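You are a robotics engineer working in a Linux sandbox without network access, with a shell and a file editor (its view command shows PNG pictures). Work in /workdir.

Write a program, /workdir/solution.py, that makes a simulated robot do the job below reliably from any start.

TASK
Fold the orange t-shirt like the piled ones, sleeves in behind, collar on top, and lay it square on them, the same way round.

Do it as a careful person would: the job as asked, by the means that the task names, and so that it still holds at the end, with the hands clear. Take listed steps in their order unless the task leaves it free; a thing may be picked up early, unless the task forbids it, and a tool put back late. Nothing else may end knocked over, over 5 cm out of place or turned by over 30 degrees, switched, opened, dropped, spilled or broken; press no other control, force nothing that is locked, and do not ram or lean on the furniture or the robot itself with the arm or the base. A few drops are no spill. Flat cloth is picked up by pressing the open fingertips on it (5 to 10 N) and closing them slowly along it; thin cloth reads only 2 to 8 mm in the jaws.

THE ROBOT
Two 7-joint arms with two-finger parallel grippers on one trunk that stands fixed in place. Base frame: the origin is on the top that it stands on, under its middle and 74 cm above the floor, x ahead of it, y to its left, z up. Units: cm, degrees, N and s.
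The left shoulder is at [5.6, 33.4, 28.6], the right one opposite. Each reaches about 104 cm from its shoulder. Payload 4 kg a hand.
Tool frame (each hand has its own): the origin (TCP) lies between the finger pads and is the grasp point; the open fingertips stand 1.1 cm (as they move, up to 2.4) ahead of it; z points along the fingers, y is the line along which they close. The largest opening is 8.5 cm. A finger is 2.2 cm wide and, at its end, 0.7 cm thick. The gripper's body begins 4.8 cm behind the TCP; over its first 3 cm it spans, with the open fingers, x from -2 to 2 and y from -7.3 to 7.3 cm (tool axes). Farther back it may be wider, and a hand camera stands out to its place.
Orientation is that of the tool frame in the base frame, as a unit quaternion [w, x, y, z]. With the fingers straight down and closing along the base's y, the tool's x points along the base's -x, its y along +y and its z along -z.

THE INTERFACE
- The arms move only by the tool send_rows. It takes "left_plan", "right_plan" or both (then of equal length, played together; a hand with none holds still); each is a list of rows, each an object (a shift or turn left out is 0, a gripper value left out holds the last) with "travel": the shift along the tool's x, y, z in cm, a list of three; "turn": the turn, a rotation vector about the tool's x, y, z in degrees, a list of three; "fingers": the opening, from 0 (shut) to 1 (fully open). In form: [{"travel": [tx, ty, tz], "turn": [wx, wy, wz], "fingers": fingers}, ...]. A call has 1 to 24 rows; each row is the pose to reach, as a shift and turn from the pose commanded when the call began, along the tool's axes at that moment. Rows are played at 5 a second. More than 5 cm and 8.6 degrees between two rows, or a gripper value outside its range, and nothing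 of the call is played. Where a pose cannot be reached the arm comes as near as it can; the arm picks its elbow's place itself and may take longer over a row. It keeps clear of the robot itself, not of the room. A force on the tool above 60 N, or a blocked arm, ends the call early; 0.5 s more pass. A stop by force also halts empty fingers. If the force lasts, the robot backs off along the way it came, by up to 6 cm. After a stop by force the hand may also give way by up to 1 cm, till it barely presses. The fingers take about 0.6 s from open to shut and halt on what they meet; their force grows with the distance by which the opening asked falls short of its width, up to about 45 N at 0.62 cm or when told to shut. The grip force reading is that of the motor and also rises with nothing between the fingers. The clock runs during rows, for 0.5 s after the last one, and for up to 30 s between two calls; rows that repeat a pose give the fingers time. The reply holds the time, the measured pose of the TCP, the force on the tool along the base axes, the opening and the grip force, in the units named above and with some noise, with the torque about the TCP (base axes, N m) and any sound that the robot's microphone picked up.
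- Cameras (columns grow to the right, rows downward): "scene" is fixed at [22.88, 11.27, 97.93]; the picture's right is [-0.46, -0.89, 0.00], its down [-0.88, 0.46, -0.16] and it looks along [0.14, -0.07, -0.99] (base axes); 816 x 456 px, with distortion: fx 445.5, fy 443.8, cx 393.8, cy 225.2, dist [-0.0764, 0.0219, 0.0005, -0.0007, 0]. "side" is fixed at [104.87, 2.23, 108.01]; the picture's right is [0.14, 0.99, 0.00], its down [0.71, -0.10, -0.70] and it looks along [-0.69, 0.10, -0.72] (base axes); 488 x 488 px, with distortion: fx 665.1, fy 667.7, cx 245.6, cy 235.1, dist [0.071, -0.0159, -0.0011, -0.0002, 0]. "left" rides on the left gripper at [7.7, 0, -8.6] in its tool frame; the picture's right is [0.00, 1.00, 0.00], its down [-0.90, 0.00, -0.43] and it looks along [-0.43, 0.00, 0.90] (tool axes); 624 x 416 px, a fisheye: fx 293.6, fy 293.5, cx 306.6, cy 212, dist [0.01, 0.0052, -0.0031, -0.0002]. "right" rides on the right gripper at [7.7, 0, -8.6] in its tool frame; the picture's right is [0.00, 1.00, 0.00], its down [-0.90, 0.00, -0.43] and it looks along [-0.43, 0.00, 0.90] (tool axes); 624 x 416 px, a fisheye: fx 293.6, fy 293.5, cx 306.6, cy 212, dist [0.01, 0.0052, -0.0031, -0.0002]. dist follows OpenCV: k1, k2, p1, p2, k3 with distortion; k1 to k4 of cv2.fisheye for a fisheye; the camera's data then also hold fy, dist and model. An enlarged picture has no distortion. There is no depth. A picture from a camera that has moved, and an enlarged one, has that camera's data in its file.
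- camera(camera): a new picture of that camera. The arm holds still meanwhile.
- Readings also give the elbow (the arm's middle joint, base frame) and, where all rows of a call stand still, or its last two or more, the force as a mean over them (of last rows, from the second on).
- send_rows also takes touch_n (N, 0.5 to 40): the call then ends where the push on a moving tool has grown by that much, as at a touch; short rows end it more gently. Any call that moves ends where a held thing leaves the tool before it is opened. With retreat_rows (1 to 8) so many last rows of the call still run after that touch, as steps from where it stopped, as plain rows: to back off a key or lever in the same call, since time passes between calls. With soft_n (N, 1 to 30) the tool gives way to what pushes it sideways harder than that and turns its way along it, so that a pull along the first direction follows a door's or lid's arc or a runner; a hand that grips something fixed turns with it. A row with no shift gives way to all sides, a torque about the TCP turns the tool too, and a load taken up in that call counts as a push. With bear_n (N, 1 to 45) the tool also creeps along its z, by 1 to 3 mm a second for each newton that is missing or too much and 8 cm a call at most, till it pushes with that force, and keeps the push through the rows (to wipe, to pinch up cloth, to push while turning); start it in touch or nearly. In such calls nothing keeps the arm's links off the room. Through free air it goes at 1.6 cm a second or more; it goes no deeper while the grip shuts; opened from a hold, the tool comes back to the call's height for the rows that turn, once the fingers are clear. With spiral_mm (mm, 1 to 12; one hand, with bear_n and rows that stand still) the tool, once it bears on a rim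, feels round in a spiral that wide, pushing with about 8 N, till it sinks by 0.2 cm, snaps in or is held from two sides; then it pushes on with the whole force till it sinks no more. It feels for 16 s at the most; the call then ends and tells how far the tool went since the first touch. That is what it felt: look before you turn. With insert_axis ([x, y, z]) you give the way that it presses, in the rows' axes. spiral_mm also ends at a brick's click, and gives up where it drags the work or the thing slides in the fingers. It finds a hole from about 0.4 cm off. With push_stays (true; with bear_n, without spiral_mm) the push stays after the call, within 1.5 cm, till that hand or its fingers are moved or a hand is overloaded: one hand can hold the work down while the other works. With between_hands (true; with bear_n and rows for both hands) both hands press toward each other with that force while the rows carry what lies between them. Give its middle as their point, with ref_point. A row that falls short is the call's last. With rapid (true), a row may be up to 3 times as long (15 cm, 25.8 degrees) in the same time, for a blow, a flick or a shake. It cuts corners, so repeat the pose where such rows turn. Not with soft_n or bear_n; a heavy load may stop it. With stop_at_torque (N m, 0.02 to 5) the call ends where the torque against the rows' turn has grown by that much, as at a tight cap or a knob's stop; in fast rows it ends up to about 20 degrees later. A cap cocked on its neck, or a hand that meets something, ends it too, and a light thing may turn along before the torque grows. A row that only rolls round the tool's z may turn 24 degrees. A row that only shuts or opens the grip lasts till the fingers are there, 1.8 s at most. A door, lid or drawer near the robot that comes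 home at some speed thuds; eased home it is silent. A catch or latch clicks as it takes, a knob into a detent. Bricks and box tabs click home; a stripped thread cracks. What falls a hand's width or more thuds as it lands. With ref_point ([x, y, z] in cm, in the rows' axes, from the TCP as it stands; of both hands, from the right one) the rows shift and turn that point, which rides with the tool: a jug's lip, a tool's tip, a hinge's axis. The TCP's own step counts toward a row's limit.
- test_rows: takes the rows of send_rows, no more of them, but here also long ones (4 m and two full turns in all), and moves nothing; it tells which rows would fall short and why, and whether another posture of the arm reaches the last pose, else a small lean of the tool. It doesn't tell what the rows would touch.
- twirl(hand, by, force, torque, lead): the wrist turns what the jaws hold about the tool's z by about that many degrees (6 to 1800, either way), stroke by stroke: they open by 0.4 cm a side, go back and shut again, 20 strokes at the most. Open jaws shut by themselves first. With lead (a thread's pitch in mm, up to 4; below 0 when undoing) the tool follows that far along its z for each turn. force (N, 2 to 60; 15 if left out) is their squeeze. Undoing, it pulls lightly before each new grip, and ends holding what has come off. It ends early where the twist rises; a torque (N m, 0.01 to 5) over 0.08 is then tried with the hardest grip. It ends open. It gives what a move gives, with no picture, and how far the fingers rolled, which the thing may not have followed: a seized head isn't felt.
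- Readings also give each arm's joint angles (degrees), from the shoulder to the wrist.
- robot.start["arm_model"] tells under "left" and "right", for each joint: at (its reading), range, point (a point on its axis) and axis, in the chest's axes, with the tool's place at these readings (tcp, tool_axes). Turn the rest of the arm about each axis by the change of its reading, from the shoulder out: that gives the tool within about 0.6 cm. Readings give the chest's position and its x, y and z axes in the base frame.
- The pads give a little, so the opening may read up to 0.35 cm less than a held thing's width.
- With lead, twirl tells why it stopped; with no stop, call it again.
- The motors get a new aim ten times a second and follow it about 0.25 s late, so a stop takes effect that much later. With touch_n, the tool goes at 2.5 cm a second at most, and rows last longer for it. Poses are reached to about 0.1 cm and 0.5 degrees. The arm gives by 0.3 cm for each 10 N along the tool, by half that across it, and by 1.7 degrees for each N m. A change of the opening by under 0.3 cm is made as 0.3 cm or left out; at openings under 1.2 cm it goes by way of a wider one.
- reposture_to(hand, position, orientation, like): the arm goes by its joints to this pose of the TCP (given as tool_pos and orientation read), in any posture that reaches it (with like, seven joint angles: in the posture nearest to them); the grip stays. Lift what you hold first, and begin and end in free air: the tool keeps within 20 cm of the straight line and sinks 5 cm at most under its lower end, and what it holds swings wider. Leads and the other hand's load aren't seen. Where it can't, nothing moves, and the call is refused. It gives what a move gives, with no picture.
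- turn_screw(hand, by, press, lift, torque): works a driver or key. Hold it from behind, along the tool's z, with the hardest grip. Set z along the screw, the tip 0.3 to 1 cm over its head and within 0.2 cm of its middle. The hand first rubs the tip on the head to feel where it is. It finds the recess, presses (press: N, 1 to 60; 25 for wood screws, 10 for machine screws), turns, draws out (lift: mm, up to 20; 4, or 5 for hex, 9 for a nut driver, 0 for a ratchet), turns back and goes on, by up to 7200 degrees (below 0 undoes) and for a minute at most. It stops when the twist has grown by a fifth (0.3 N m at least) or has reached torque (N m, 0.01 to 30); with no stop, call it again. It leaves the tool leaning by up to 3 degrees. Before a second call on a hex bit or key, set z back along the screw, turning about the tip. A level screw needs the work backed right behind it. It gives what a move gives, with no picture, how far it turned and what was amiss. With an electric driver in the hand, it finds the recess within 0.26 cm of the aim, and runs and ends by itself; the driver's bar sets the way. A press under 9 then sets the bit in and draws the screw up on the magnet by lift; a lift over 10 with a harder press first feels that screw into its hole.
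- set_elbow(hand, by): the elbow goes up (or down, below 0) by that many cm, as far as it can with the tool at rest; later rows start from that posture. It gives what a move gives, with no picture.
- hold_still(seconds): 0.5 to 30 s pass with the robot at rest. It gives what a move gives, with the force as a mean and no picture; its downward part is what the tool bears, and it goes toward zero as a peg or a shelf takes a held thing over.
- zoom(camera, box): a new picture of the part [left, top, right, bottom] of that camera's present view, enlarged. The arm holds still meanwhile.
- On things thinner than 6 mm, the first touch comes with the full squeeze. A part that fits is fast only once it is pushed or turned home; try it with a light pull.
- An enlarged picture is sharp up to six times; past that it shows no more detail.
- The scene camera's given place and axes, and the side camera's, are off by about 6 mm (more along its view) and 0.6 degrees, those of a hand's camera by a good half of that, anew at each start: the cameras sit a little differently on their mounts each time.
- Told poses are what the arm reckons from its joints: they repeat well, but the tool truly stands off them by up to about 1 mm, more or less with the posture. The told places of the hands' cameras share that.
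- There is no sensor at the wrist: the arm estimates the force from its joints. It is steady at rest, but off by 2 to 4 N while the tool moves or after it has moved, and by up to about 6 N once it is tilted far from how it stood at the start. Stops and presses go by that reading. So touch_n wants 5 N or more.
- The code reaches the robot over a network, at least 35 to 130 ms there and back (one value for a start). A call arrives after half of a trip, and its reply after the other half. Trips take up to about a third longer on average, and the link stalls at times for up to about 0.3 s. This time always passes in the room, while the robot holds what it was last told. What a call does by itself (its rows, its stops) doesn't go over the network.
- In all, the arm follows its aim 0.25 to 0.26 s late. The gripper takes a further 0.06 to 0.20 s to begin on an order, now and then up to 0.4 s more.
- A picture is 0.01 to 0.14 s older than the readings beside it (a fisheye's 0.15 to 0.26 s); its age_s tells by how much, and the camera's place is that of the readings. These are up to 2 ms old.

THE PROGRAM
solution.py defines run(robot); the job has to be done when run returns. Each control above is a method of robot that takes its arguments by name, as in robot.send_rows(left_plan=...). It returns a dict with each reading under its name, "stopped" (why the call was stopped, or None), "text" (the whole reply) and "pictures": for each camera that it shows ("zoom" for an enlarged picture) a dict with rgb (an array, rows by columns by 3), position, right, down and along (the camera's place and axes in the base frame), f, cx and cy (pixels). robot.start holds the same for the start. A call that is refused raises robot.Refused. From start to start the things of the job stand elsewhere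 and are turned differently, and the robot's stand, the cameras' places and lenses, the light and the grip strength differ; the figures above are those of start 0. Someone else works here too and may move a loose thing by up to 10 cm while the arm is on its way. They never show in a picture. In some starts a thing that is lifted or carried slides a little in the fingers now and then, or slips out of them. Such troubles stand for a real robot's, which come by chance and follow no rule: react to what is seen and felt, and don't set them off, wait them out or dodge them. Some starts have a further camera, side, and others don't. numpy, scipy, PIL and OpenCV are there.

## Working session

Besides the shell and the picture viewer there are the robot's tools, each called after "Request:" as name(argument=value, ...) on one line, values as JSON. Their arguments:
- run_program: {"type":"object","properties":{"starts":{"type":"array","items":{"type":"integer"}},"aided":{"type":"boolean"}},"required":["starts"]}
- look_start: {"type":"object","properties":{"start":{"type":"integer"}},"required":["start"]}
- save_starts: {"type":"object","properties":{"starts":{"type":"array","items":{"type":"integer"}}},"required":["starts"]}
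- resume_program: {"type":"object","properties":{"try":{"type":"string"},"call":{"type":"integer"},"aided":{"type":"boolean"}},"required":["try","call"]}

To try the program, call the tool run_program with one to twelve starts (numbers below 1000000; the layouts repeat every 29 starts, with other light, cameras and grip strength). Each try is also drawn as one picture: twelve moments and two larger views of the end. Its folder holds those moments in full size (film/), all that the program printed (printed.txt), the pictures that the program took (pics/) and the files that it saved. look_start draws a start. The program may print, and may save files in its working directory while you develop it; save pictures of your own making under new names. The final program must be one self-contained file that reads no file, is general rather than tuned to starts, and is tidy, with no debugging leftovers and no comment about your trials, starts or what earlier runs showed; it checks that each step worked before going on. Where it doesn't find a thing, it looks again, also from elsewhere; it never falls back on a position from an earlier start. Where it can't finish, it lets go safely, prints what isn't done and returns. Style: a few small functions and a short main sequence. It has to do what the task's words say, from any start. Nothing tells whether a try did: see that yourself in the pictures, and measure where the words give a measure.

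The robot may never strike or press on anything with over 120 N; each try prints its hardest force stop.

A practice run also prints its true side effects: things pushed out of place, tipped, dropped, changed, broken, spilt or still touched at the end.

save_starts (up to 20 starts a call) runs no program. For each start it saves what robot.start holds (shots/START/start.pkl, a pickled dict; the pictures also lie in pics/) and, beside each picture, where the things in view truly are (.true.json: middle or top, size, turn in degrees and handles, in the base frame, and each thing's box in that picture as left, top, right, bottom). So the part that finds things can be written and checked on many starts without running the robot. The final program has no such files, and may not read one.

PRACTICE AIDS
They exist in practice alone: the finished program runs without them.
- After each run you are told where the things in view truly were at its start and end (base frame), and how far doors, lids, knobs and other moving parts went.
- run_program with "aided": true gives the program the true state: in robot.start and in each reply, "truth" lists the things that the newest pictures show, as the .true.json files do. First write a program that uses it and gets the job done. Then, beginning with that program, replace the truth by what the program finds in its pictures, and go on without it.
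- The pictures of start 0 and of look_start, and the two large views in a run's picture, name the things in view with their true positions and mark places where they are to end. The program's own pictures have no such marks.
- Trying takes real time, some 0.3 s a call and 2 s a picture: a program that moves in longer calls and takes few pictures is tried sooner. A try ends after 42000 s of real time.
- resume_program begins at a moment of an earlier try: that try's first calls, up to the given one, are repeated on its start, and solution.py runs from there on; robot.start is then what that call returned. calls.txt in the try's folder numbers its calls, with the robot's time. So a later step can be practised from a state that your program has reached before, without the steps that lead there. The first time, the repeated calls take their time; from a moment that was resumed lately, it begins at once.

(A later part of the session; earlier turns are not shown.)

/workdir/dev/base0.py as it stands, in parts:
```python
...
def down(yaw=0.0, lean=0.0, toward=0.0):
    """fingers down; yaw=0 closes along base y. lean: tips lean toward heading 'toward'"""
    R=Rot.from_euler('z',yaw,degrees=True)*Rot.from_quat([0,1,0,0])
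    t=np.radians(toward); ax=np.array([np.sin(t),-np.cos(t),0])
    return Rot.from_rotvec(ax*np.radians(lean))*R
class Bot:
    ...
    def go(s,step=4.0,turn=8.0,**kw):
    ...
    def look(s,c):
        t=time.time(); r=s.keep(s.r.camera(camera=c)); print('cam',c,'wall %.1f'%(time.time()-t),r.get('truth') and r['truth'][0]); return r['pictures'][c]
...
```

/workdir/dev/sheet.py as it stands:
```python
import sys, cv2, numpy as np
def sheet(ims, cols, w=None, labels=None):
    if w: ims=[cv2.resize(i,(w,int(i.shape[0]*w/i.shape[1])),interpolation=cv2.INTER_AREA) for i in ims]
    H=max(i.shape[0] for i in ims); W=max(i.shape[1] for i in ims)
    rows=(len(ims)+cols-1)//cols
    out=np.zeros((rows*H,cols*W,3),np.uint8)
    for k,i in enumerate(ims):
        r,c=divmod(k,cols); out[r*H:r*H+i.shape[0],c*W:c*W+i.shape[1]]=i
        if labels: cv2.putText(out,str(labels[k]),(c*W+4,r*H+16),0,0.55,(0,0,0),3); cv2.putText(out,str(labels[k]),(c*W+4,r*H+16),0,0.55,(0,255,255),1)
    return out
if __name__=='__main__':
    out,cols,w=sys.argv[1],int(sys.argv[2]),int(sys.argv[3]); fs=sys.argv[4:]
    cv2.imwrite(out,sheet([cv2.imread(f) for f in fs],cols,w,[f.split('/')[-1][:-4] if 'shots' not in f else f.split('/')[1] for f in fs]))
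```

View /workdir/runs/004_start9/film.png

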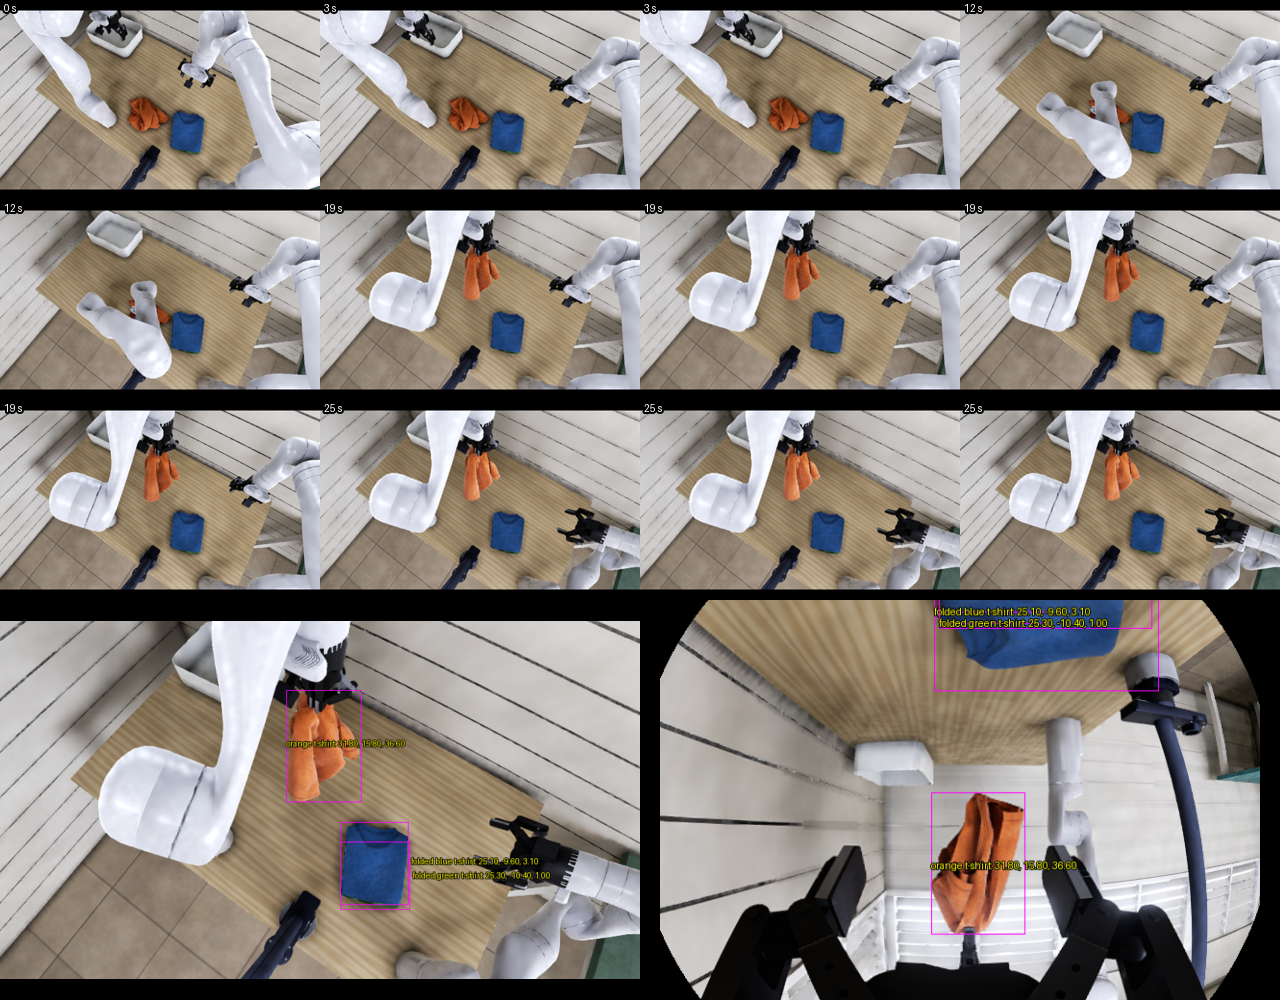

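```bash
cd /workdir; cat runs/004_start9/pics/003_zoom.json; python3 dev/sheet.py tmp/a.png 2 0 runs/004_start9/pics/{003_zoom,004_zoom,006_left,013_side}.png; ps aux | head -20
```

```text
{"position": [3.48, -1.06, 93.12], "right": [0.541, -0.841, 0.0], "down": [-0.793, -0.5101, -0.3331], "along": [0.2801, 0.1802, -0.9429], "f": 1292.0, "cx": 484.7, "cy": 113.4, "age_s": 0.048}USER       PID %CPU %MEM    VSZ   RSS TTY      STAT START   TIME COMMAND
root         1  0.2  0.3  64656 12528 ?        S<Ll Dec28   0:03 /process_api --firecracker-init --addr 0.0.0.0:2024 --max-ws-buffer-size 32768 --block-local-connections --log-vsock-port 5002 --control-vsock-port 5001 --listen-vsock-port 2024 --tcp-readiness-only --auth-required
root         2  0.0  0.0      0     0 ?        S    Dec28   0:00 [kthreadd]
root         3  0.0  0.0      0     0 ?        S    Dec28   0:00 [pool_workqueue_release]
root         4  0.0  0.0      0     0 ?        I<   Dec28   0:00 [kworker/R-rcu_gp]
root         5  0.0  0.0      0     0 ?        I<   Dec28   0:00 [kworker/R-sync_wq]
root         6  0.0  0.0      0     0 ?        I<   Dec28   0:00 [kworker/R-kvfree_rcu_reclaim]
root         7  0.0  0.0      0     0 ?        I<   Dec28   0:00 [kworker/R-slub_flushwq]
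root         8  0.0  0.0      0     0 ?        I<   Dec28   0:00 [kworker/R-netns]
root        10  0.0  0.0      0     0 ?        I<   Dec28   0:00 [kworker/0:0H-kblockd]
root        11  0.0  0.0      0     0 ?        I    Dec28   0:00 [kworker/0:1-mm_percpu_wq]
root        13  0.0  0.0      0     0 ?        I<   Dec28   0:00 [kworker/R-mm_percpu_wq]
root        14  0.0  0.0      0     0 ?        S    Dec28   0:00 [ksoftirqd/0]
root        15  0.0  0.0      0     0 ?        I    Dec28   0:00 [rcu_preempt]
root        16  0.0  0.0      0     0 ?        S    Dec28   0:00 [rcu_exp_par_gp_kthread_worker/0]
root        17  0.0  0.0      0     0 ?        S    Dec28   0:00 [rcu_exp_gp_kthread_worker]
root        18  0.0  0.0      0     0 ?        S    Dec28   0:00 [migration/0]
root        19  0.0  0.0      0     0 ?        I<   Dec28   0:00 [kworker/R-vmap_drain]
root        20  0.0  0.0      0     0 ?        I<   Dec28   0:00 [kworker/R-vmap_drain_helpers]
root        21  0.0  0.0      0     0 ?        S    Dec28   0:00 [cpuhp/0]
```

View /workdir/tmp/a.png

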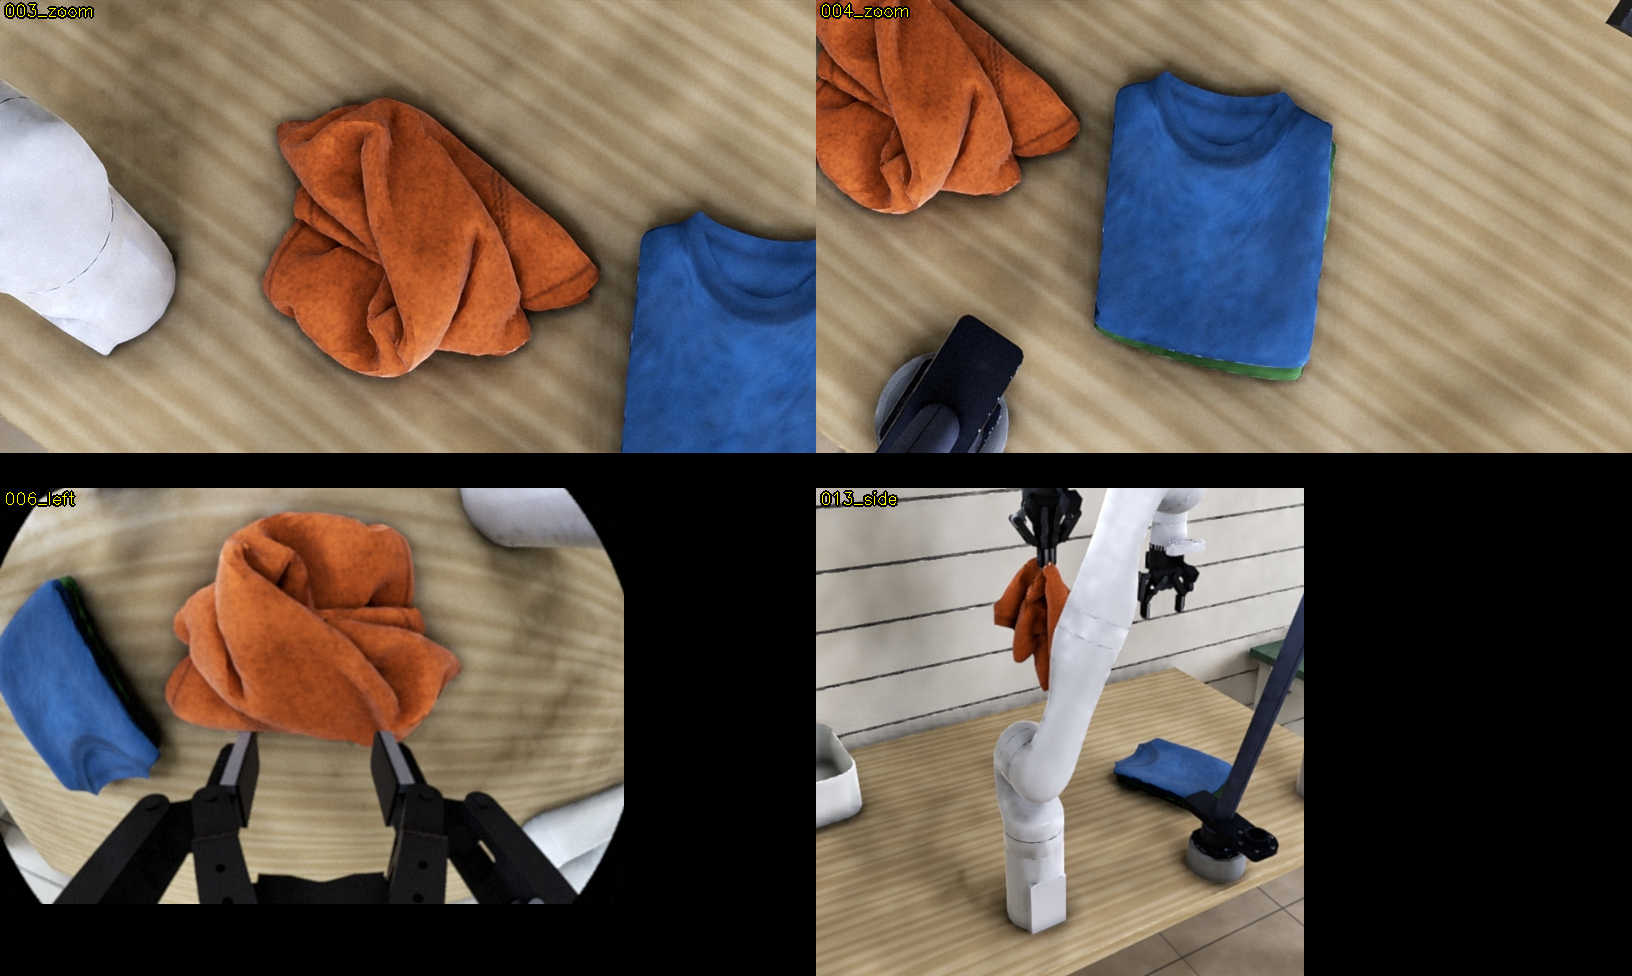

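```bash
cd /workdir; cat > dev/e2.py <<'E'
def run(robot):
    print('T0',time.time()%100000)
    b=Bot(robot)
    b.go(left=((42,28,38),down(0)),right=((42,-28,38),down(0)))
    for c in ('scene','left','right'): b.look(c)
    print('T1',time.time()%100000)
E
cat dev/base0.py dev/e2.py > solution.py
```

```text
(no output)
```

Request:
run_program(starts=[0,1,2,3,4,5,6,7,12,17,21,26], aided=true)

```text
start 0: the program ran to its end; ended at 2 s after 4 calls; force stops 0; side effects: none; picture: runs/005_start0/film.png
truly, at the start (base frame, cm): orange t-shirt middle [31.3, 1.7, 2.6], its own corners (two of the hem, then the upper outer ends) [[31.2, 3.6, 0.1], [27.4, -2.0, 0.1], [25.1, -5.5, 0.5], [35.2, 10.8, 0.1]], the middle of its top edge [21.0, -3.3, 0.1], 24% lying open; folded blue t-shirt middle [44.4, 28.3, 3.1], turned 28.0 degrees; folded green t-shirt middle [45.3, 28.5, 1.0], turned 26.0 degrees
truly, at the end (base frame, cm): orange t-shirt middle [31.3, 1.7, 2.6], its own corners (two of the hem, then the upper outer ends) [[31.2, 3.6, 0.1], [27.4, -2.0, 0.1], [25.1, -5.5, 0.5], [35.2, 10.8, 0.1]], the middle of its top edge [21.0, -3.3, 0.1], 24% lying open; folded blue t-shirt middle [44.4, 28.3, 3.1], turned 28.0 degrees; folded green t-shirt middle [45.3, 28.5, 1.0], turned 26.0 degrees
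T0 3430.8481743335724
go t 1.8 wall 4.8 | l [42.0, 28.01, 38.01] F[-2.0, -1.5, 0.0] w8.52 ff0.1 | r [42.0, -28.05, 38.08] F[-1.1, 0.1, -0.1] w8.52 ff0.1 
cam scene wall 1.5 {'name': 'orange t-shirt', 'centre': [31.3, 1.7, 2.6], 'corners': [[20.0, 0.1, 0.8], [32.9, -9.9, 0.5], [41.1, -0.6, 3.1], [35.3, 14.5, 0.7]], 'top_z': 7.3, 'own_corners': [[31.2, 3.6, 0.1], [27.4, -2.0, 0.1], [25.1, -5.5, 0.5], [35.2, 10.8, 0.1]], 'lies_open': 0.24, 'neck': [21.0, -3.3, 0.1]}
cam left wall 1.9 {'name': 'orange t-shirt', 'centre': [31.3, 1.7, 2.6], 'corners': [[20.0, 0.1, 0.8], [32.9, -9.9, 0.5], [41.1, -0.6, 3.1], [35.3, 14.5, 0.7]], 'top_z': 7.3, 'own_corners': [[31.2, 3.6, 0.1], [27.4, -2.0, 0.1], [25.1, -5.5, 0.5], [35.2, 10.8, 0.1]], 'lies_open': 0.24, 'neck': [21.0, -3.3, 0.1]}
cam right wall 1.5 {'name': 'orange t-shirt', 'centre': [31.3, 1.7, 2.6], 'corners': [[20.0, 0.1, 0.8], [32.9, -9.9, 0.5], [41.1, -0.6, 3.1], [35.3, 14.5, 0.7]], 'top_z': 7.3, 'own_corners': [[31.2, 3.6, 0.1], [27.4, -2.0, 0.1], [25.1, -5.5, 0.5], [35.2, 10.8, 0.1]], 'lies_open': 0.24, 'neck': [21.0, -3.3, 0.1]}
T1 3440.534412384033

start 1: the program ran to its end; ended at 2 s after 4 calls; force stops 0; side effects: none; picture: runs/005_start1/film.png
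truly, at the start (base frame, cm): orange t-shirt middle [22.5, 6.5, 2.6], its own corners (two of the hem, then the upper outer ends) [[21.4, 8.0, 0.1], [21.2, 1.3, 0.1], [21.1, -2.9, 0.5], [20.8, 16.2, 0.1]], the middle of its top edge [16.4, -3.3, 0.1], 24% lying open; folded blue t-shirt middle [49.8, 30.4, 3.1], turned 65.0 degrees; folded green t-shirt middle [50.1, 31.0, 1.0], turned 63.0 degrees
truly, at the end (base frame, cm): orange t-shirt middle [22.5, 6.5, 2.6], its own corners (two of the hem, then the upper outer ends) [[21.4, 8.0, 0.1], [21.2, 1.3, 0.1], [21.1, -2.9, 0.5], [20.8, 16.2, 0.1]], the middle of its top edge [16.4, -3.3, 0.1], 24% lying open; folded blue t-shirt middle [49.8, 30.4, 3.1], turned 65.0 degrees; folded green t-shirt middle [50.1, 31.0, 1.0], turned 63.0 degrees
T0 3394.5636093616486
go t 1.8 wall 4.7 | l [41.96, 27.99, 38.05] F[-1.5, 1.3, -0.7] w8.51 ff0.1 | r [41.96, -28.09, 38.02] F[0.3, 0.8, 0.9] w8.51 ff0.0 
cam scene wall 1.7 {'name': 'orange t-shirt', 'centre': [22.5, 6.5, 2.6], 'corners': [[19.0, 19.5, 0.7], [13.8, -1.0, 0.8], [30.1, -2.5, 0.5], [32.0, 9.8, 3.1]], 'top_z': 7.3, 'own_corners': [[21.4, 8.0, 0.1], [21.2, 1.3, 0.1], [21.1, -2.9, 0.5], [20.8, 16.2, 0.1]], 'lies_open': 0.24, 'neck': [16.4, -3.3, 0.1]}
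cam left wall 2.1 {'name': 'orange t-shirt', 'centre': [22.5, 6.5, 2.6], 'corners': [[19.0, 19.5, 0.7], [13.8, -1.0, 0.8], [30.1, -2.5, 0.5], [32.0, 9.8, 3.1]], 'top_z': 7.3, 'own_corners': [[21.4, 8.0, 0.1], [21.2, 1.3, 0.1], [21.1, -2.9, 0.5], [20.8, 16.2, 0.1]], 'lies_open': 0.24, 'neck': [16.4, -3.3, 0.1]}
cam right wall 1.7 {'name': 'orange t-shirt', 'centre': [22.5, 6.5, 2.6], 'corners': [[19.0, 19.5, 0.7], [13.8, -1.0, 0.8], [30.1, -2.5, 0.5], [32.0, 9.8, 3.1]], 'top_z': 7.3, 'own_corners': [[21.4, 8.0, 0.1], [21.2, 1.3, 0.1], [21.1, -2.9, 0.5], [20.8, 16.2, 0.1]], 'lies_open': 0.24, 'neck': [16.4, -3.3, 0.1]}
T1 3404.80114197731

start 2: the program ran to its end; ended at 3 s after 4 calls; force stops 0; side effects: none; picture: runs/005_start2/film.png
truly, at the start (base frame, cm): orange t-shirt middle [31.6, -11.7, 2.6], its own corners (two of the hem, then the upper outer ends) [[29.8, -11.4, 0.1], [34.1, -16.5, 0.1], [36.8, -19.7, 0.5], [23.9, -5.6, 0.1]], the middle of its top edge [33.6, -23.1, 0.1], 24% lying open; folded blue t-shirt middle [25.3, 12.2, 3.1], turned 104.0 degrees; folded green t-shirt middle [25.1, 12.4, 1.0], turned 101.0 degrees
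truly, at the end (base frame, cm): orange t-shirt middle [31.6, -11.7, 2.6], its own corners (two of the hem, then the upper outer ends) [[29.8, -11.4, 0.1], [34.1, -16.5, 0.1], [36.8, -19.7, 0.5], [23.9, -5.6, 0.1]], the middle of its top edge [33.6, -23.1, 0.1], 24% lying open; folded blue t-shirt middle [25.3, 12.2, 3.1], turned 104.0 degrees; folded green t-shirt middle [25.1, 12.4, 1.0], turned 101.0 degrees
T0 3430.811816930771
go t 2.6 wall 6.9 | l [41.97, 28.07, 38.01] F[0.4, 0.1, -0.9] w8.53 ff0.2 | r [42.02, -27.99, 38.06] F[-0.2, -3.8, -2.0] w8.53 ff0.0 
cam scene wall 1.8 {'name': 'orange t-shirt', 'centre': [31.6, -11.7, 2.6], 'corners': [[20.3, -4.4, 0.7], [30.1, -23.1, 0.8], [43.2, -13.4, 0.5], [37.2, -3.3, 2.3]], 'top_z': 7.3, 'own_corners': [[29.8, -11.4, 0.1], [34.1, -16.5, 0.1], [36.8, -19.7, 0.5], [23.9, -5.6, 0.1]], 'lies_open': 0.24, 'neck': [33.6, -23.1, 0.1]}
cam left wall 2.0 {'name': 'orange t-shirt', 'centre': [31.6, -11.7, 2.6], 'corners': [[20.3, -4.4, 0.7], [30.1, -23.1, 0.8], [43.2, -13.4, 0.5], [37.2, -3.3, 2.3]], 'top_z': 7.3, 'own_corners': [[29.8, -11.4, 0.1], [34.1, -16.5, 0.1], [36.8, -19.7, 0.5], [23.9, -5.6, 0.1]], 'lies_open': 0.24, 'neck': [33.6, -23.1, 0.1]}
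cam right wall 1.9 {'name': 'orange t-shirt', 'centre': [31.6, -11.7, 2.6], 'corners': [[20.3, -4.4, 0.7], [30.1, -23.1, 0.8], [43.2, -13.4, 0.5], [37.2, -3.3, 2.3]], 'top_z': 7.3, 'own_corners': [[29.8, -11.4, 0.1], [34.1, -16.5, 0.1], [36.8, -19.7, 0.5], [23.9, -5.6, 0.1]], 'lies_open': 0.24, 'neck': [33.6, -23.1, 0.1]}
T1 3443.3660292625427

start 3: the program ran to its end; ended at 3 s after 4 calls; force stops 0; side effects: none; picture: runs/005_start3/film.png
truly, at the start (base frame, cm): orange t-shirt middle [24.5, -1.1, 2.6], its own corners (two of the hem, then the upper outer ends) [[24.1, 0.8, 0.1], [21.2, -5.2, 0.1], [19.5, -9.1, 0.5], [26.9, 8.5, 0.1]], the middle of its top edge [15.0, -7.5, 0.1], 24% lying open; folded blue t-shirt middle [48.0, 39.6, 3.1], turned 59.0 degrees; folded green t-shirt middle [48.0, 39.9, 1.0], turned 56.0 degrees
truly, at the end (base frame, cm): orange t-shirt middle [24.5, -1.1, 2.6], its own corners (two of the hem, then the upper outer ends) [[24.1, 0.8, 0.1], [21.2, -5.2, 0.1], [19.5, -9.1, 0.5], [26.9, 8.5, 0.1]], the middle of its top edge [15.0, -7.5, 0.1], 24% lying open; folded blue t-shirt middle [48.0, 39.6, 3.1], turned 59.0 degrees; folded green t-shirt middle [48.0, 39.9, 1.0], turned 56.0 degrees
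T0 3430.961201429367
go t 2.5 wall 5.9 | l [42.0, 28.03, 38.0] F[0.1, -0.6, 0.3] w8.52 ff0.1 | r [42.03, -27.84, 38.03] F[-0.5, -1.9, 0.6] w8.52 ff0.1 
cam scene wall 1.5 {'name': 'orange t-shirt', 'centre': [24.5, -1.1, 2.6], 'corners': [[26.6, 12.3, 0.7], [13.6, -4.4, 0.8], [27.8, -12.3, 0.5], [34.6, -1.8, 3.1]], 'top_z': 7.3, 'own_corners': [[24.1, 0.8, 0.1], [21.2, -5.2, 0.1], [19.5, -9.1, 0.5], [26.9, 8.5, 0.1]], 'lies_open': 0.24, 'neck': [15.0, -7.5, 0.1]}
cam left wall 1.6 {'name': 'orange t-shirt', 'centre': [24.5, -1.1, 2.6], 'corners': [[26.6, 12.3, 0.7], [13.6, -4.4, 0.8], [27.8, -12.3, 0.5], [34.6, -1.8, 3.1]], 'top_z': 7.3, 'own_corners': [[24.1, 0.8, 0.1], [21.2, -5.2, 0.1], [19.5, -9.1, 0.5], [26.9, 8.5, 0.1]], 'lies_open': 0.24, 'neck': [15.0, -7.5, 0.1]}
cam right wall 1.8 {'name': 'orange t-shirt', 'centre': [24.5, -1.1, 2.6], 'corners': [[26.6, 12.3, 0.7], [13.6, -4.4, 0.8], [27.8, -12.3, 0.5], [34.6, -1.8, 3.1]], 'top_z': 7.3, 'own_corners': [[24.1, 0.8, 0.1], [21.2, -5.2, 0.1], [19.5, -9.1, 0.5], [26.9, 8.5, 0.1]], 'lies_open': 0.24, 'neck': [15.0, -7.5, 0.1]}
T1 3441.7027616500854

start 4: the program ran to its end; ended at 4 s after 4 calls; force stops 0; side effects: none; picture: runs/005_start4/film.png
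truly, at the start (base frame, cm): orange t-shirt middle [36.8, -22.8, 2.6], its own corners (two of the hem, then the upper outer ends) [[35.1, -22.0, 0.1], [38.0, -28.0, 0.1], [39.8, -31.8, 0.5], [30.9, -14.9, 0.1]], the middle of its top edge [35.8, -34.3, 0.1], 24% lying open; folded blue t-shirt middle [29.4, 9.0, 3.1], turned 77.0 degrees; folded green t-shirt middle [29.8, 10.0, 1.0], turned 74.0 degrees
truly, at the end (base frame, cm): orange t-shirt middle [36.8, -22.8, 2.6], its own corners (two of the hem, then the upper outer ends) [[35.1, -22.0, 0.1], [38.0, -28.0, 0.1], [39.8, -31.8, 0.5], [30.9, -14.9, 0.1]], the middle of its top edge [35.8, -34.3, 0.1], 24% lying open; folded blue t-shirt middle [29.4, 9.0, 3.1], turned 77.0 degrees; folded green t-shirt middle [29.8, 10.0, 1.0], turned 74.0 degrees
T0 3425.9670503139496
go t 3.5 wall 9.0 | l [41.95, 28.05, 38.03] F[-0.3, -1.4, -2.3] w8.51 ff0.0 | r [42.0, -27.99, 38.02] F[0.0, -1.0, -1.3] w8.51 ff0.1 
cam scene wall 1.4 {'name': 'orange t-shirt', 'centre': [36.8, -22.8, 2.6], 'corners': [[27.8, -12.8, 0.7], [32.4, -33.4, 0.8], [47.6, -27.4, 0.5], [43.8, -15.6, 3.1]], 'top_z': 7.3, 'own_corners': [[35.1, -22.0, 0.1], [38.0, -28.0, 0.1], [39.8, -31.8, 0.5], [30.9, -14.9, 0.1]], 'lies_open': 0.24, 'neck': [35.8, -34.3, 0.1]}
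cam left wall 1.8 {'name': 'orange t-shirt', 'centre': [36.8, -22.8, 2.6], 'corners': [[27.8, -12.8, 0.7], [32.4, -33.4, 0.8], [47.6, -27.4, 0.5], [43.8, -15.6, 3.1]], 'top_z': 7.3, 'own_corners': [[35.1, -22.0, 0.1], [38.0, -28.0, 0.1], [39.8, -31.8, 0.5], [30.9, -14.9, 0.1]], 'lies_open': 0.24, 'neck': [35.8, -34.3, 0.1]}
cam right wall 1.5 {'name': 'orange t-shirt', 'centre': [36.8, -22.8, 2.6], 'corners': [[27.8, -12.8, 0.7], [32.4, -33.4, 0.8], [47.6, -27.4, 0.5], [43.8, -15.6, 3.1]], 'top_z': 7.3, 'own_corners': [[35.1, -22.0, 0.1], [38.0, -28.0, 0.1], [39.8, -31.8, 0.5], [30.9, -14.9, 0.1]], 'lies_open': 0.24, 'neck': [35.8, -34.3, 0.1]}
T1 3439.6044869422913

start 5: the program ran to its end; ended at 3 s after 4 calls; force stops 0; side effects: none; picture: runs/005_start5/film.png
truly, at the start (base frame, cm): orange t-shirt middle [31.9, -14.4, 2.6], its own corners (two of the hem, then the upper outer ends) [[30.0, -14.4, 0.1], [35.1, -18.7, 0.1], [38.3, -21.4, 0.5], [23.3, -9.6, 0.1]], the middle of its top edge [35.7, -25.3, 0.1], 24% lying open; folded blue t-shirt middle [34.2, 26.4, 3.1], turned 98.0 degrees
truly, at the end (base frame, cm): orange t-shirt middle [31.9, -14.4, 2.6], its own corners (two of the hem, then the upper outer ends) [[30.0, -14.4, 0.1], [35.1, -18.7, 0.1], [38.3, -21.4, 0.5], [23.3, -9.6, 0.1]], the middle of its top edge [35.7, -25.3, 0.1], 24% lying open; folded blue t-shirt middle [34.2, 26.4, 3.1], turned 98.0 degrees; folded green t-shirt middle [34.0, 26.7, 1.0], turned 96.0 degrees
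T0 3394.4188265800476
go t 2.5 wall 6.8 | l [41.99, 28.06, 38.0] F[1.5, 0.9, -0.6] w8.52 ff0.0 | r [41.94, -27.96, 37.97] F[1.1, -1.8, 0.5] w8.52 ff0.0 
cam scene wall 1.7 {'name': 'orange t-shirt', 'centre': [31.9, -14.4, 2.6], 'corners': [[19.6, -9.0, 0.7], [32.2, -25.9, 0.8], [43.6, -14.2, 0.5], [35.3, -4.9, 3.1]], 'top_z': 7.3, 'own_corners': [[30.0, -14.4, 0.1], [35.1, -18.7, 0.1], [38.3, -21.4, 0.5], [23.3, -9.6, 0.1]], 'lies_open': 0.24, 'neck': [35.7, -25.3, 0.1]}
cam left wall 1.9 {'name': 'orange t-shirt', 'centre': [31.9, -14.4, 2.6], 'corners': [[19.6, -9.0, 0.7], [32.2, -25.9, 0.8], [43.6, -14.2, 0.5], [35.3, -4.9, 3.1]], 'top_z': 7.3, 'own_corners': [[30.0, -14.4, 0.1], [35.1, -18.7, 0.1], [38.3, -21.4, 0.5], [23.3, -9.6, 0.1]], 'lies_open': 0.24, 'neck': [35.7, -25.3, 0.1]}
cam right wall 1.5 {'name': 'orange t-shirt', 'centre': [31.9, -14.4, 2.6], 'corners': [[19.6, -9.0, 0.7], [32.2, -25.9, 0.8], [43.6, -14.2, 0.5], [35.3, -4.9, 3.1]], 'top_z': 7.3, 'own_corners': [[30.0, -14.4, 0.1], [35.1, -18.7, 0.1], [38.3, -21.4, 0.5], [23.3, -9.6, 0.1]], 'lies_open': 0.24, 'neck': [35.7, -25.3, 0.1]}
T1 3406.3032500743866

start 6: the program ran to its end; ended at 3 s after 4 calls; force stops 0; side effects: none; picture: runs/005_start6/film.png
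truly, at the start (base frame, cm): orange t-shirt middle [26.1, -9.5, 2.6], its own corners (two of the hem, then the upper outer ends) [[24.4, -8.7, 0.1], [27.6, -14.6, 0.1], [29.7, -18.3, 0.5], [19.7, -1.9, 0.1]], the middle of its top edge [25.8, -21.0, 0.1], 24% lying open; folded blue t-shirt middle [31.8, 19.8, 3.1], turned 109.0 degrees; folded green t-shirt middle [31.5, 20.3, 1.0], turned 106.0 degrees
truly, at the end (base frame, cm): orange t-shirt middle [26.1, -9.5, 2.6], its own corners (two of the hem, then the upper outer ends) [[24.4, -8.7, 0.1], [27.6, -14.6, 0.1], [29.7, -18.3, 0.5], [19.7, -1.9, 0.1]], the middle of its top edge [25.8, -21.0, 0.1], 24% lying open; folded blue t-shirt middle [31.8, 19.8, 3.1], turned 109.0 degrees; folded green t-shirt middle [31.5, 20.3, 1.0], turned 106.0 degrees
T0 3394.3781309127808
go t 2.6 wall 8.0 | l [41.98, 28.06, 37.99] F[-0.7, -0.6, -0.2] w8.51 ff0.2 | r [41.98, -28.02, 37.98] F[-0.4, -0.1, 1.0] w8.51 ff0.1 
cam scene wall 1.6 {'name': 'orange t-shirt', 'centre': [26.1, -9.5, 2.6], 'corners': [[16.5, -0.1, 0.7], [22.4, -20.3, 0.8], [37.2, -13.4, 0.5], [32.6, -1.8, 3.1]], 'top_z': 7.3, 'own_corners': [[24.4, -8.7, 0.1], [27.6, -14.6, 0.1], [29.7, -18.3, 0.5], [19.7, -1.9, 0.1]], 'lies_open': 0.24, 'neck': [25.8, -21.0, 0.1]}
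cam left wall 1.7 {'name': 'orange t-shirt', 'centre': [26.1, -9.5, 2.6], 'corners': [[16.5, -0.1, 0.7], [22.4, -20.3, 0.8], [37.2, -13.4, 0.5], [32.6, -1.8, 3.1]], 'top_z': 7.3, 'own_corners': [[24.4, -8.7, 0.1], [27.6, -14.6, 0.1], [29.7, -18.3, 0.5], [19.7, -1.9, 0.1]], 'lies_open': 0.24, 'neck': [25.8, -21.0, 0.1]}
cam right wall 1.5 {'name': 'orange t-shirt', 'centre': [26.1, -9.5, 2.6], 'corners': [[16.5, -0.1, 0.7], [22.4, -20.3, 0.8], [37.2, -13.4, 0.5], [32.6, -1.8, 3.1]], 'top_z': 7.3, 'own_corners': [[24.4, -8.7, 0.1], [27.6, -14.6, 0.1], [29.7, -18.3, 0.5], [19.7, -1.9, 0.1]], 'lies_open': 0.24, 'neck': [25.8, -21.0, 0.1]}
T1 3407.194175004959

start 7: the program ran to its end; ended at 2 s after 4 calls; force stops 0; side effects: none; picture: runs/005_start7/film.png
truly, at the start (base frame, cm): orange t-shirt middle [34.7, 6.4, 2.6], its own corners (two of the hem, then the upper outer ends) [[34.7, 8.3, 0.1], [30.7, 2.9, 0.1], [28.3, -0.6, 0.5], [38.8, 15.4, 0.1]], the middle of its top edge [24.2, 1.7, 0.1], 24% lying open; folded blue t-shirt middle [52.8, 23.9, 3.1], turned 33.0 degrees; folded green t-shirt middle [53.9, 24.4, 1.0], turned 30.0 degrees
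truly, at the end (base frame, cm): orange t-shirt middle [34.7, 6.4, 2.6], its own corners (two of the hem, then the upper outer ends) [[34.7, 8.3, 0.1], [30.7, 2.9, 0.1], [28.3, -0.6, 0.5], [38.8, 15.4, 0.1]], the middle of its top edge [24.2, 1.7, 0.1], 24% lying open; folded blue t-shirt middle [52.8, 23.9, 3.1], turned 33.0 degrees; folded green t-shirt middle [53.9, 24.4, 1.0], turned 30.0 degrees
T0 3433.8547942638397
go t 1.5 wall 3.9 | l [42.01, 27.94, 38.02] F[-0.7, -0.6, 0.2] w8.51 ff0.1 | r [42.03, -28.13, 37.97] F[0.1, -0.4, -2.0] w8.51 ff0.1 
cam scene wall 1.6 {'name': 'orange t-shirt', 'centre': [34.7, 6.4, 2.6], 'corners': [[23.4, 5.1, 0.8], [35.9, -5.3, 0.5], [44.5, 3.8, 3.1], [39.2, 19.1, 0.7]], 'top_z': 7.3, 'own_corners': [[34.7, 8.3, 0.1], [30.7, 2.9, 0.1], [28.3, -0.6, 0.5], [38.8, 15.4, 0.1]], 'lies_open': 0.24, 'neck': [24.2, 1.7, 0.1]}
cam left wall 1.9 {'name': 'orange t-shirt', 'centre': [34.7, 6.4, 2.6], 'corners': [[23.4, 5.1, 0.8], [35.9, -5.3, 0.5], [44.5, 3.8, 3.1], [39.2, 19.1, 0.7]], 'top_z': 7.3, 'own_corners': [[34.7, 8.3, 0.1], [30.7, 2.9, 0.1], [28.3, -0.6, 0.5], [38.8, 15.4, 0.1]], 'lies_open': 0.24, 'neck': [24.2, 1.7, 0.1]}
cam right wall 1.6 {'name': 'orange t-shirt', 'centre': [34.7, 6.4, 2.6], 'corners': [[23.4, 5.1, 0.8], [35.9, -5.3, 0.5], [44.5, 3.8, 3.1], [39.2, 19.1, 0.7]], 'top_z': 7.3, 'own_corners': [[34.7, 8.3, 0.1], [30.7, 2.9, 0.1], [28.3, -0.6, 0.5], [38.8, 15.4, 0.1]], 'lies_open': 0.24, 'neck': [24.2, 1.7, 0.1]}
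T1 3442.8936202526093

start 12: the program ran to its end; ended at 3 s after 4 calls; force stops 0; side effects: none; picture: runs/005_start12/film.png
truly, at the start (base frame, cm): orange t-shirt middle [17.5, 6.9, 2.6], its own corners (two of the hem, then the upper outer ends) [[19.4, 6.5, 0.1], [15.2, 11.7, 0.1], [12.5, 15.0, 0.5], [25.1, 0.6, 0.1]], the middle of its top edge [15.9, 18.3, 0.1], 24% lying open; white laundry tub middle [57.0, 57.0, 5.0], turned -87.0 degrees; folded blue t-shirt middle [25.6, -15.6, 3.1], turned -75.0 degrees; folded green t-shirt middle [25.8, -15.8, 1.0], turned -78.0 degrees
truly, at the end (base frame, cm): orange t-shirt middle [17.5, 6.9, 2.6], its own corners (two of the hem, then the upper outer ends) [[19.4, 6.5, 0.1], [15.2, 11.7, 0.1], [12.5, 15.0, 0.5], [25.1, 0.6, 0.1]], the middle of its top edge [15.9, 18.3, 0.1], 24% lying open; folded blue t-shirt middle [25.6, -15.6, 3.1], turned -75.0 degrees; folded green t-shirt middle [25.8, -15.8, 1.0], turned -78.0 degrees
T0 3390.40403342247
go t 2.8 wall 7.7 | l [42.03, 28.0, 38.03] F[0.7, 0.1, 0.3] w8.52 ff0.1 | r [42.03, -28.02, 38.08] F[0.3, 0.9, -1.3] w8.52 ff0.1 
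cam scene wall 1.6 {'name': 'orange t-shirt', 'centre': [17.5, 6.9, 2.6], 'corners': [[28.7, -0.7, 0.7], [19.3, 18.2, 0.8], [6.0, 8.8, 0.5], [12.5, -1.8, 3.1]], 'top_z': 7.3, 'own_corners': [[19.4, 6.5, 0.1], [15.2, 11.7, 0.1], [12.5, 15.0, 0.5], [25.1, 0.6, 0.1]], 'lies_open': 0.24, 'neck': [15.9, 18.3, 0.1]}
cam left wall 1.8 {'name': 'orange t-shirt', 'centre': [17.5, 6.9, 2.6], 'corners': [[28.7, -0.7, 0.7], [19.3, 18.2, 0.8], [6.0, 8.8, 0.5], [12.5, -1.8, 3.1]], 'top_z': 7.3, 'own_corners': [[19.4, 6.5, 0.1], [15.2, 11.7, 0.1], [12.5, 15.0, 0.5], [25.1, 0.6, 0.1]], 'lies_open': 0.24, 'neck': [15.9, 18.3, 0.1]}
cam right wall 1.7 {'name': 'orange t-shirt', 'centre': [17.5, 6.9, 2.6], 'corners': [[28.7, -0.7, 0.7], [19.3, 18.2, 0.8], [6.0, 8.8, 0.5], [12.5, -1.8, 3.1]], 'top_z': 7.3, 'own_corners': [[19.4, 6.5, 0.1], [15.2, 11.7, 0.1], [12.5, 15.0, 0.5], [25.1, 0.6, 0.1]], 'lies_open': 0.24, 'neck': [15.9, 18.3, 0.1]}
T1 3403.1796333789825

start 17: the program ran to its end; ended at 2 s after 4 calls; force stops 0; side effects: none; picture: runs/005_start17/film.png
truly, at the start (base frame, cm): orange t-shirt middle [20.7, 5.7, 2.6], its own corners (two of the hem, then the upper outer ends) [[20.2, 7.5, 0.1], [17.8, 1.2, 0.1], [16.3, -2.7, 0.5], [22.4, 15.4, 0.1]], the middle of its top edge [11.8, -1.5, 0.1], 24% lying open; folded blue t-shirt middle [42.3, 26.2, 3.1], turned 41.0 degrees; folded green t-shirt middle [43.3, 26.9, 1.0], turned 38.0 degrees
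truly, at the end (base frame, cm): orange t-shirt middle [20.7, 5.7, 2.6], its own corners (two of the hem, then the upper outer ends) [[20.2, 7.5, 0.1], [17.8, 1.2, 0.1], [16.3, -2.7, 0.5], [22.4, 15.4, 0.1]], the middle of its top edge [11.8, -1.5, 0.1], 24% lying open; folded blue t-shirt middle [42.3, 26.2, 3.1], turned 41.0 degrees; folded green t-shirt middle [43.3, 26.9, 1.0], turned 38.0 degrees
T0 3430.8126554489136
go t 1.9 wall 4.3 | l [42.0, 28.0, 38.02] F[-0.5, 0.0, -0.4] w8.51 ff0.0 | r [41.96, -27.99, 38.07] F[-1.7, 0.7, 0.0] w8.51 ff0.0 
cam scene wall 1.5 {'name': 'orange t-shirt', 'centre': [20.7, 5.7, 2.6], 'corners': [[21.7, 19.1, 0.7], [10.1, 1.5, 0.8], [24.9, -5.3, 0.5], [30.8, 5.6, 3.1]], 'top_z': 7.3, 'own_corners': [[20.2, 7.5, 0.1], [17.8, 1.2, 0.1], [16.3, -2.7, 0.5], [22.4, 15.4, 0.1]], 'lies_open': 0.24, 'neck': [11.8, -1.5, 0.1]}
cam left wall 1.9 {'name': 'orange t-shirt', 'centre': [20.7, 5.7, 2.6], 'corners': [[21.7, 19.1, 0.7], [10.1, 1.5, 0.8], [24.9, -5.3, 0.5], [30.8, 5.6, 3.1]], 'top_z': 7.3, 'own_corners': [[20.2, 7.5, 0.1], [17.8, 1.2, 0.1], [16.3, -2.7, 0.5], [22.4, 15.4, 0.1]], 'lies_open': 0.24, 'neck': [11.8, -1.5, 0.1]}
cam right wall 1.5 {'name': 'orange t-shirt', 'centre': [20.7, 5.7, 2.6], 'corners': [[21.7, 19.1, 0.7], [10.1, 1.5, 0.8], [24.9, -5.3, 0.5], [30.8, 5.6, 3.1]], 'top_z': 7.3, 'own_corners': [[20.2, 7.5, 0.1], [17.8, 1.2, 0.1], [16.3, -2.7, 0.5], [22.4, 15.4, 0.1]], 'lies_open': 0.24, 'neck': [11.8, -1.5, 0.1]}
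T1 3440.067187309265

start 21: the program ran to its end; ended at 3 s after 4 calls; force stops 0; side effects: none; picture: runs/005_start21/film.png
truly, at the start (base frame, cm): orange t-shirt middle [32.6, -29.3, 2.6], its own corners (two of the hem, then the upper outer ends) [[30.7, -28.9, 0.1], [34.9, -34.1, 0.1], [37.5, -37.4, 0.5], [25.0, -22.9, 0.1]], the middle of its top edge [34.2, -40.7, 0.1], 24% lying open; folded blue t-shirt middle [25.3, 6.5, 3.1], turned 90.0 degrees; folded green t-shirt middle [25.4, 7.4, 1.0], turned 88.0 degrees
truly, at the end (base frame, cm): orange t-shirt middle [32.6, -29.3, 2.6], its own corners (two of the hem, then the upper outer ends) [[30.7, -28.9, 0.1], [34.9, -34.1, 0.1], [37.5, -37.4, 0.5], [25.0, -22.9, 0.1]], the middle of its top edge [34.2, -40.7, 0.1], 24% lying open; folded blue t-shirt middle [25.3, 6.5, 3.1], turned 90.0 degrees
T0 3394.44305562973
go t 3.2 wall 8.5 | l [41.93, 27.98, 38.05] F[-0.7, -1.2, -1.2] w8.52 ff0.1 | r [41.94, -27.98, 38.07] F[1.1, -0.6, -2.6] w8.52 ff0.1 
cam scene wall 1.7 {'name': 'orange t-shirt', 'centre': [32.6, -29.3, 2.6], 'corners': [[21.5, -21.6, 0.7], [30.7, -40.6, 0.8], [44.1, -31.3, 0.5], [37.7, -20.7, 3.1]], 'top_z': 7.3, 'own_corners': [[30.7, -28.9, 0.1], [34.9, -34.1, 0.1], [37.5, -37.4, 0.5], [25.0, -22.9, 0.1]], 'lies_open': 0.24, 'neck': [34.2, -40.7, 0.1]}
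cam left wall 1.7 {'name': 'orange t-shirt', 'centre': [32.6, -29.3, 2.6], 'corners': [[21.5, -21.6, 0.7], [30.7, -40.6, 0.8], [44.1, -31.3, 0.5], [37.7, -20.7, 3.1]], 'top_z': 7.3, 'own_corners': [[30.7, -28.9, 0.1], [34.9, -34.1, 0.1], [37.5, -37.4, 0.5], [25.0, -22.9, 0.1]], 'lies_open': 0.24, 'neck': [34.2, -40.7, 0.1]}
cam right wall 1.8 {'name': 'orange t-shirt', 'centre': [32.6, -29.3, 2.6], 'corners': [[21.5, -21.6, 0.7], [30.7, -40.6, 0.8], [44.1, -31.3, 0.5], [37.7, -20.7, 3.1]], 'top_z': 7.3, 'own_corners': [[30.7, -28.9, 0.1], [34.9, -34.1, 0.1], [37.5, -37.4, 0.5], [25.0, -22.9, 0.1]], 'lies_open': 0.24, 'neck': [34.2, -40.7, 0.1]}
T1 3408.2397220134735

start 26: the program ran to its end; ended at 4 s after 4 calls; force stops 0; side effects: none; picture: runs/005_start26/film.png
truly, at the start (base frame, cm): orange t-shirt middle [26.9, -18.6, 2.6], its own corners (two of the hem, then the upper outer ends) [[25.5, -17.4, 0.1], [26.6, -24.0, 0.1], [27.3, -28.1, 0.5], [23.5, -9.4, 0.1]], the middle of its top edge [22.7, -29.4, 0.1], 24% lying open; folded blue t-shirt middle [23.7, 5.8, 3.1], turned 64.0 degrees; folded green t-shirt middle [24.4, 6.0, 1.0], turned 61.0 degrees
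truly, at the end (base frame, cm): orange t-shirt middle [26.9, -18.6, 2.6], its own corners (two of the hem, then the upper outer ends) [[25.5, -17.4, 0.1], [26.6, -24.0, 0.1], [27.3, -28.1, 0.5], [23.5, -9.4, 0.1]], the middle of its top edge [22.7, -29.4, 0.1], 24% lying open
T0 3394.5179755687714
go t 3.5 wall 9.3 | l [41.96, 28.04, 38.06] F[-0.7, -2.4, 0.3] w8.52 ff0.0 | r [41.93, -27.97, 38.02] F[1.0, -0.7, -0.5] w8.52 ff0.1 
cam scene wall 1.7 {'name': 'orange t-shirt', 'centre': [26.9, -18.6, 2.6], 'corners': [[19.7, -27.6, 0.8], [36.0, -26.0, 0.5], [35.6, -13.6, 3.1], [21.1, -6.5, 0.7]], 'top_z': 7.3, 'own_corners': [[25.5, -17.4, 0.1], [26.6, -24.0, 0.1], [27.3, -28.1, 0.5], [23.5, -9.4, 0.1]], 'lies_open': 0.24, 'neck': [22.7, -29.4, 0.1]}
cam left wall 1.7 {'name': 'orange t-shirt', 'centre': [26.9, -18.6, 2.6], 'corners': [[19.7, -27.6, 0.8], [36.0, -26.0, 0.5], [35.6, -13.6, 3.1], [21.1, -6.5, 0.7]], 'top_z': 7.3, 'own_corners': [[25.5, -17.4, 0.1], [26.6, -24.0, 0.1], [27.3, -28.1, 0.5], [23.5, -9.4, 0.1]], 'lies_open': 0.24, 'neck': [22.7, -29.4, 0.1]}
cam right wall 1.9 {'name': 'orange t-shirt', 'centre': [26.9, -18.6, 2.6], 'corners': [[19.7, -27.6, 0.8], [36.0, -26.0, 0.5], [35.6, -13.6, 3.1], [21.1, -6.5, 0.7]], 'top_z': 7.3, 'own_corners': [[25.5, -17.4, 0.1], [26.6, -24.0, 0.1], [27.3, -28.1, 0.5], [23.5, -9.4, 0.1]], 'lies_open': 0.24, 'neck': [22.7, -29.4, 0.1]}
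T1 3409.1557931900024
```

```bash
cd /workdir/runs; grep -H "^T[01]" */printed.txt
```

```text
005_start0/printed.txt:T0 3430.8481743335724
005_start0/printed.txt:T1 3440.534412384033
005_start1/printed.txt:T0 3394.5636093616486
005_start1/printed.txt:T1 3404.80114197731
005_start12/printed.txt:T0 3390.40403342247
005_start12/printed.txt:T1 3403.1796333789825
005_start17/printed.txt:T0 3430.8126554489136
005_start17/printed.txt:T1 3440.067187309265
005_start2/printed.txt:T0 3430.811816930771
005_start2/printed.txt:T1 3443.3660292625427
005_start21/printed.txt:T0 3394.44305562973
005_start21/printed.txt:T1 3408.2397220134735
005_start26/printed.txt:T0 3394.5179755687714
005_start26/printed.txt:T1 3409.1557931900024
005_start3/printed.txt:T0 3430.961201429367
005_start3/printed.txt:T1 3441.7027616500854
005_start4/printed.txt:T0 3425.9670503139496
005_start4/printed.txt:T1 3439.6044869422913
005_start5/printed.txt:T0 3394.4188265800476
005_start5/printed.txt:T1 3406.3032500743866
005_start6/printed.txt:T0 3394.3781309127808
005_start6/printed.txt:T1 3407.194175004959
005_start7/printed.txt:T0 3433.8547942638397
005_start7/printed.txt:T1 3442.8936202526093
```

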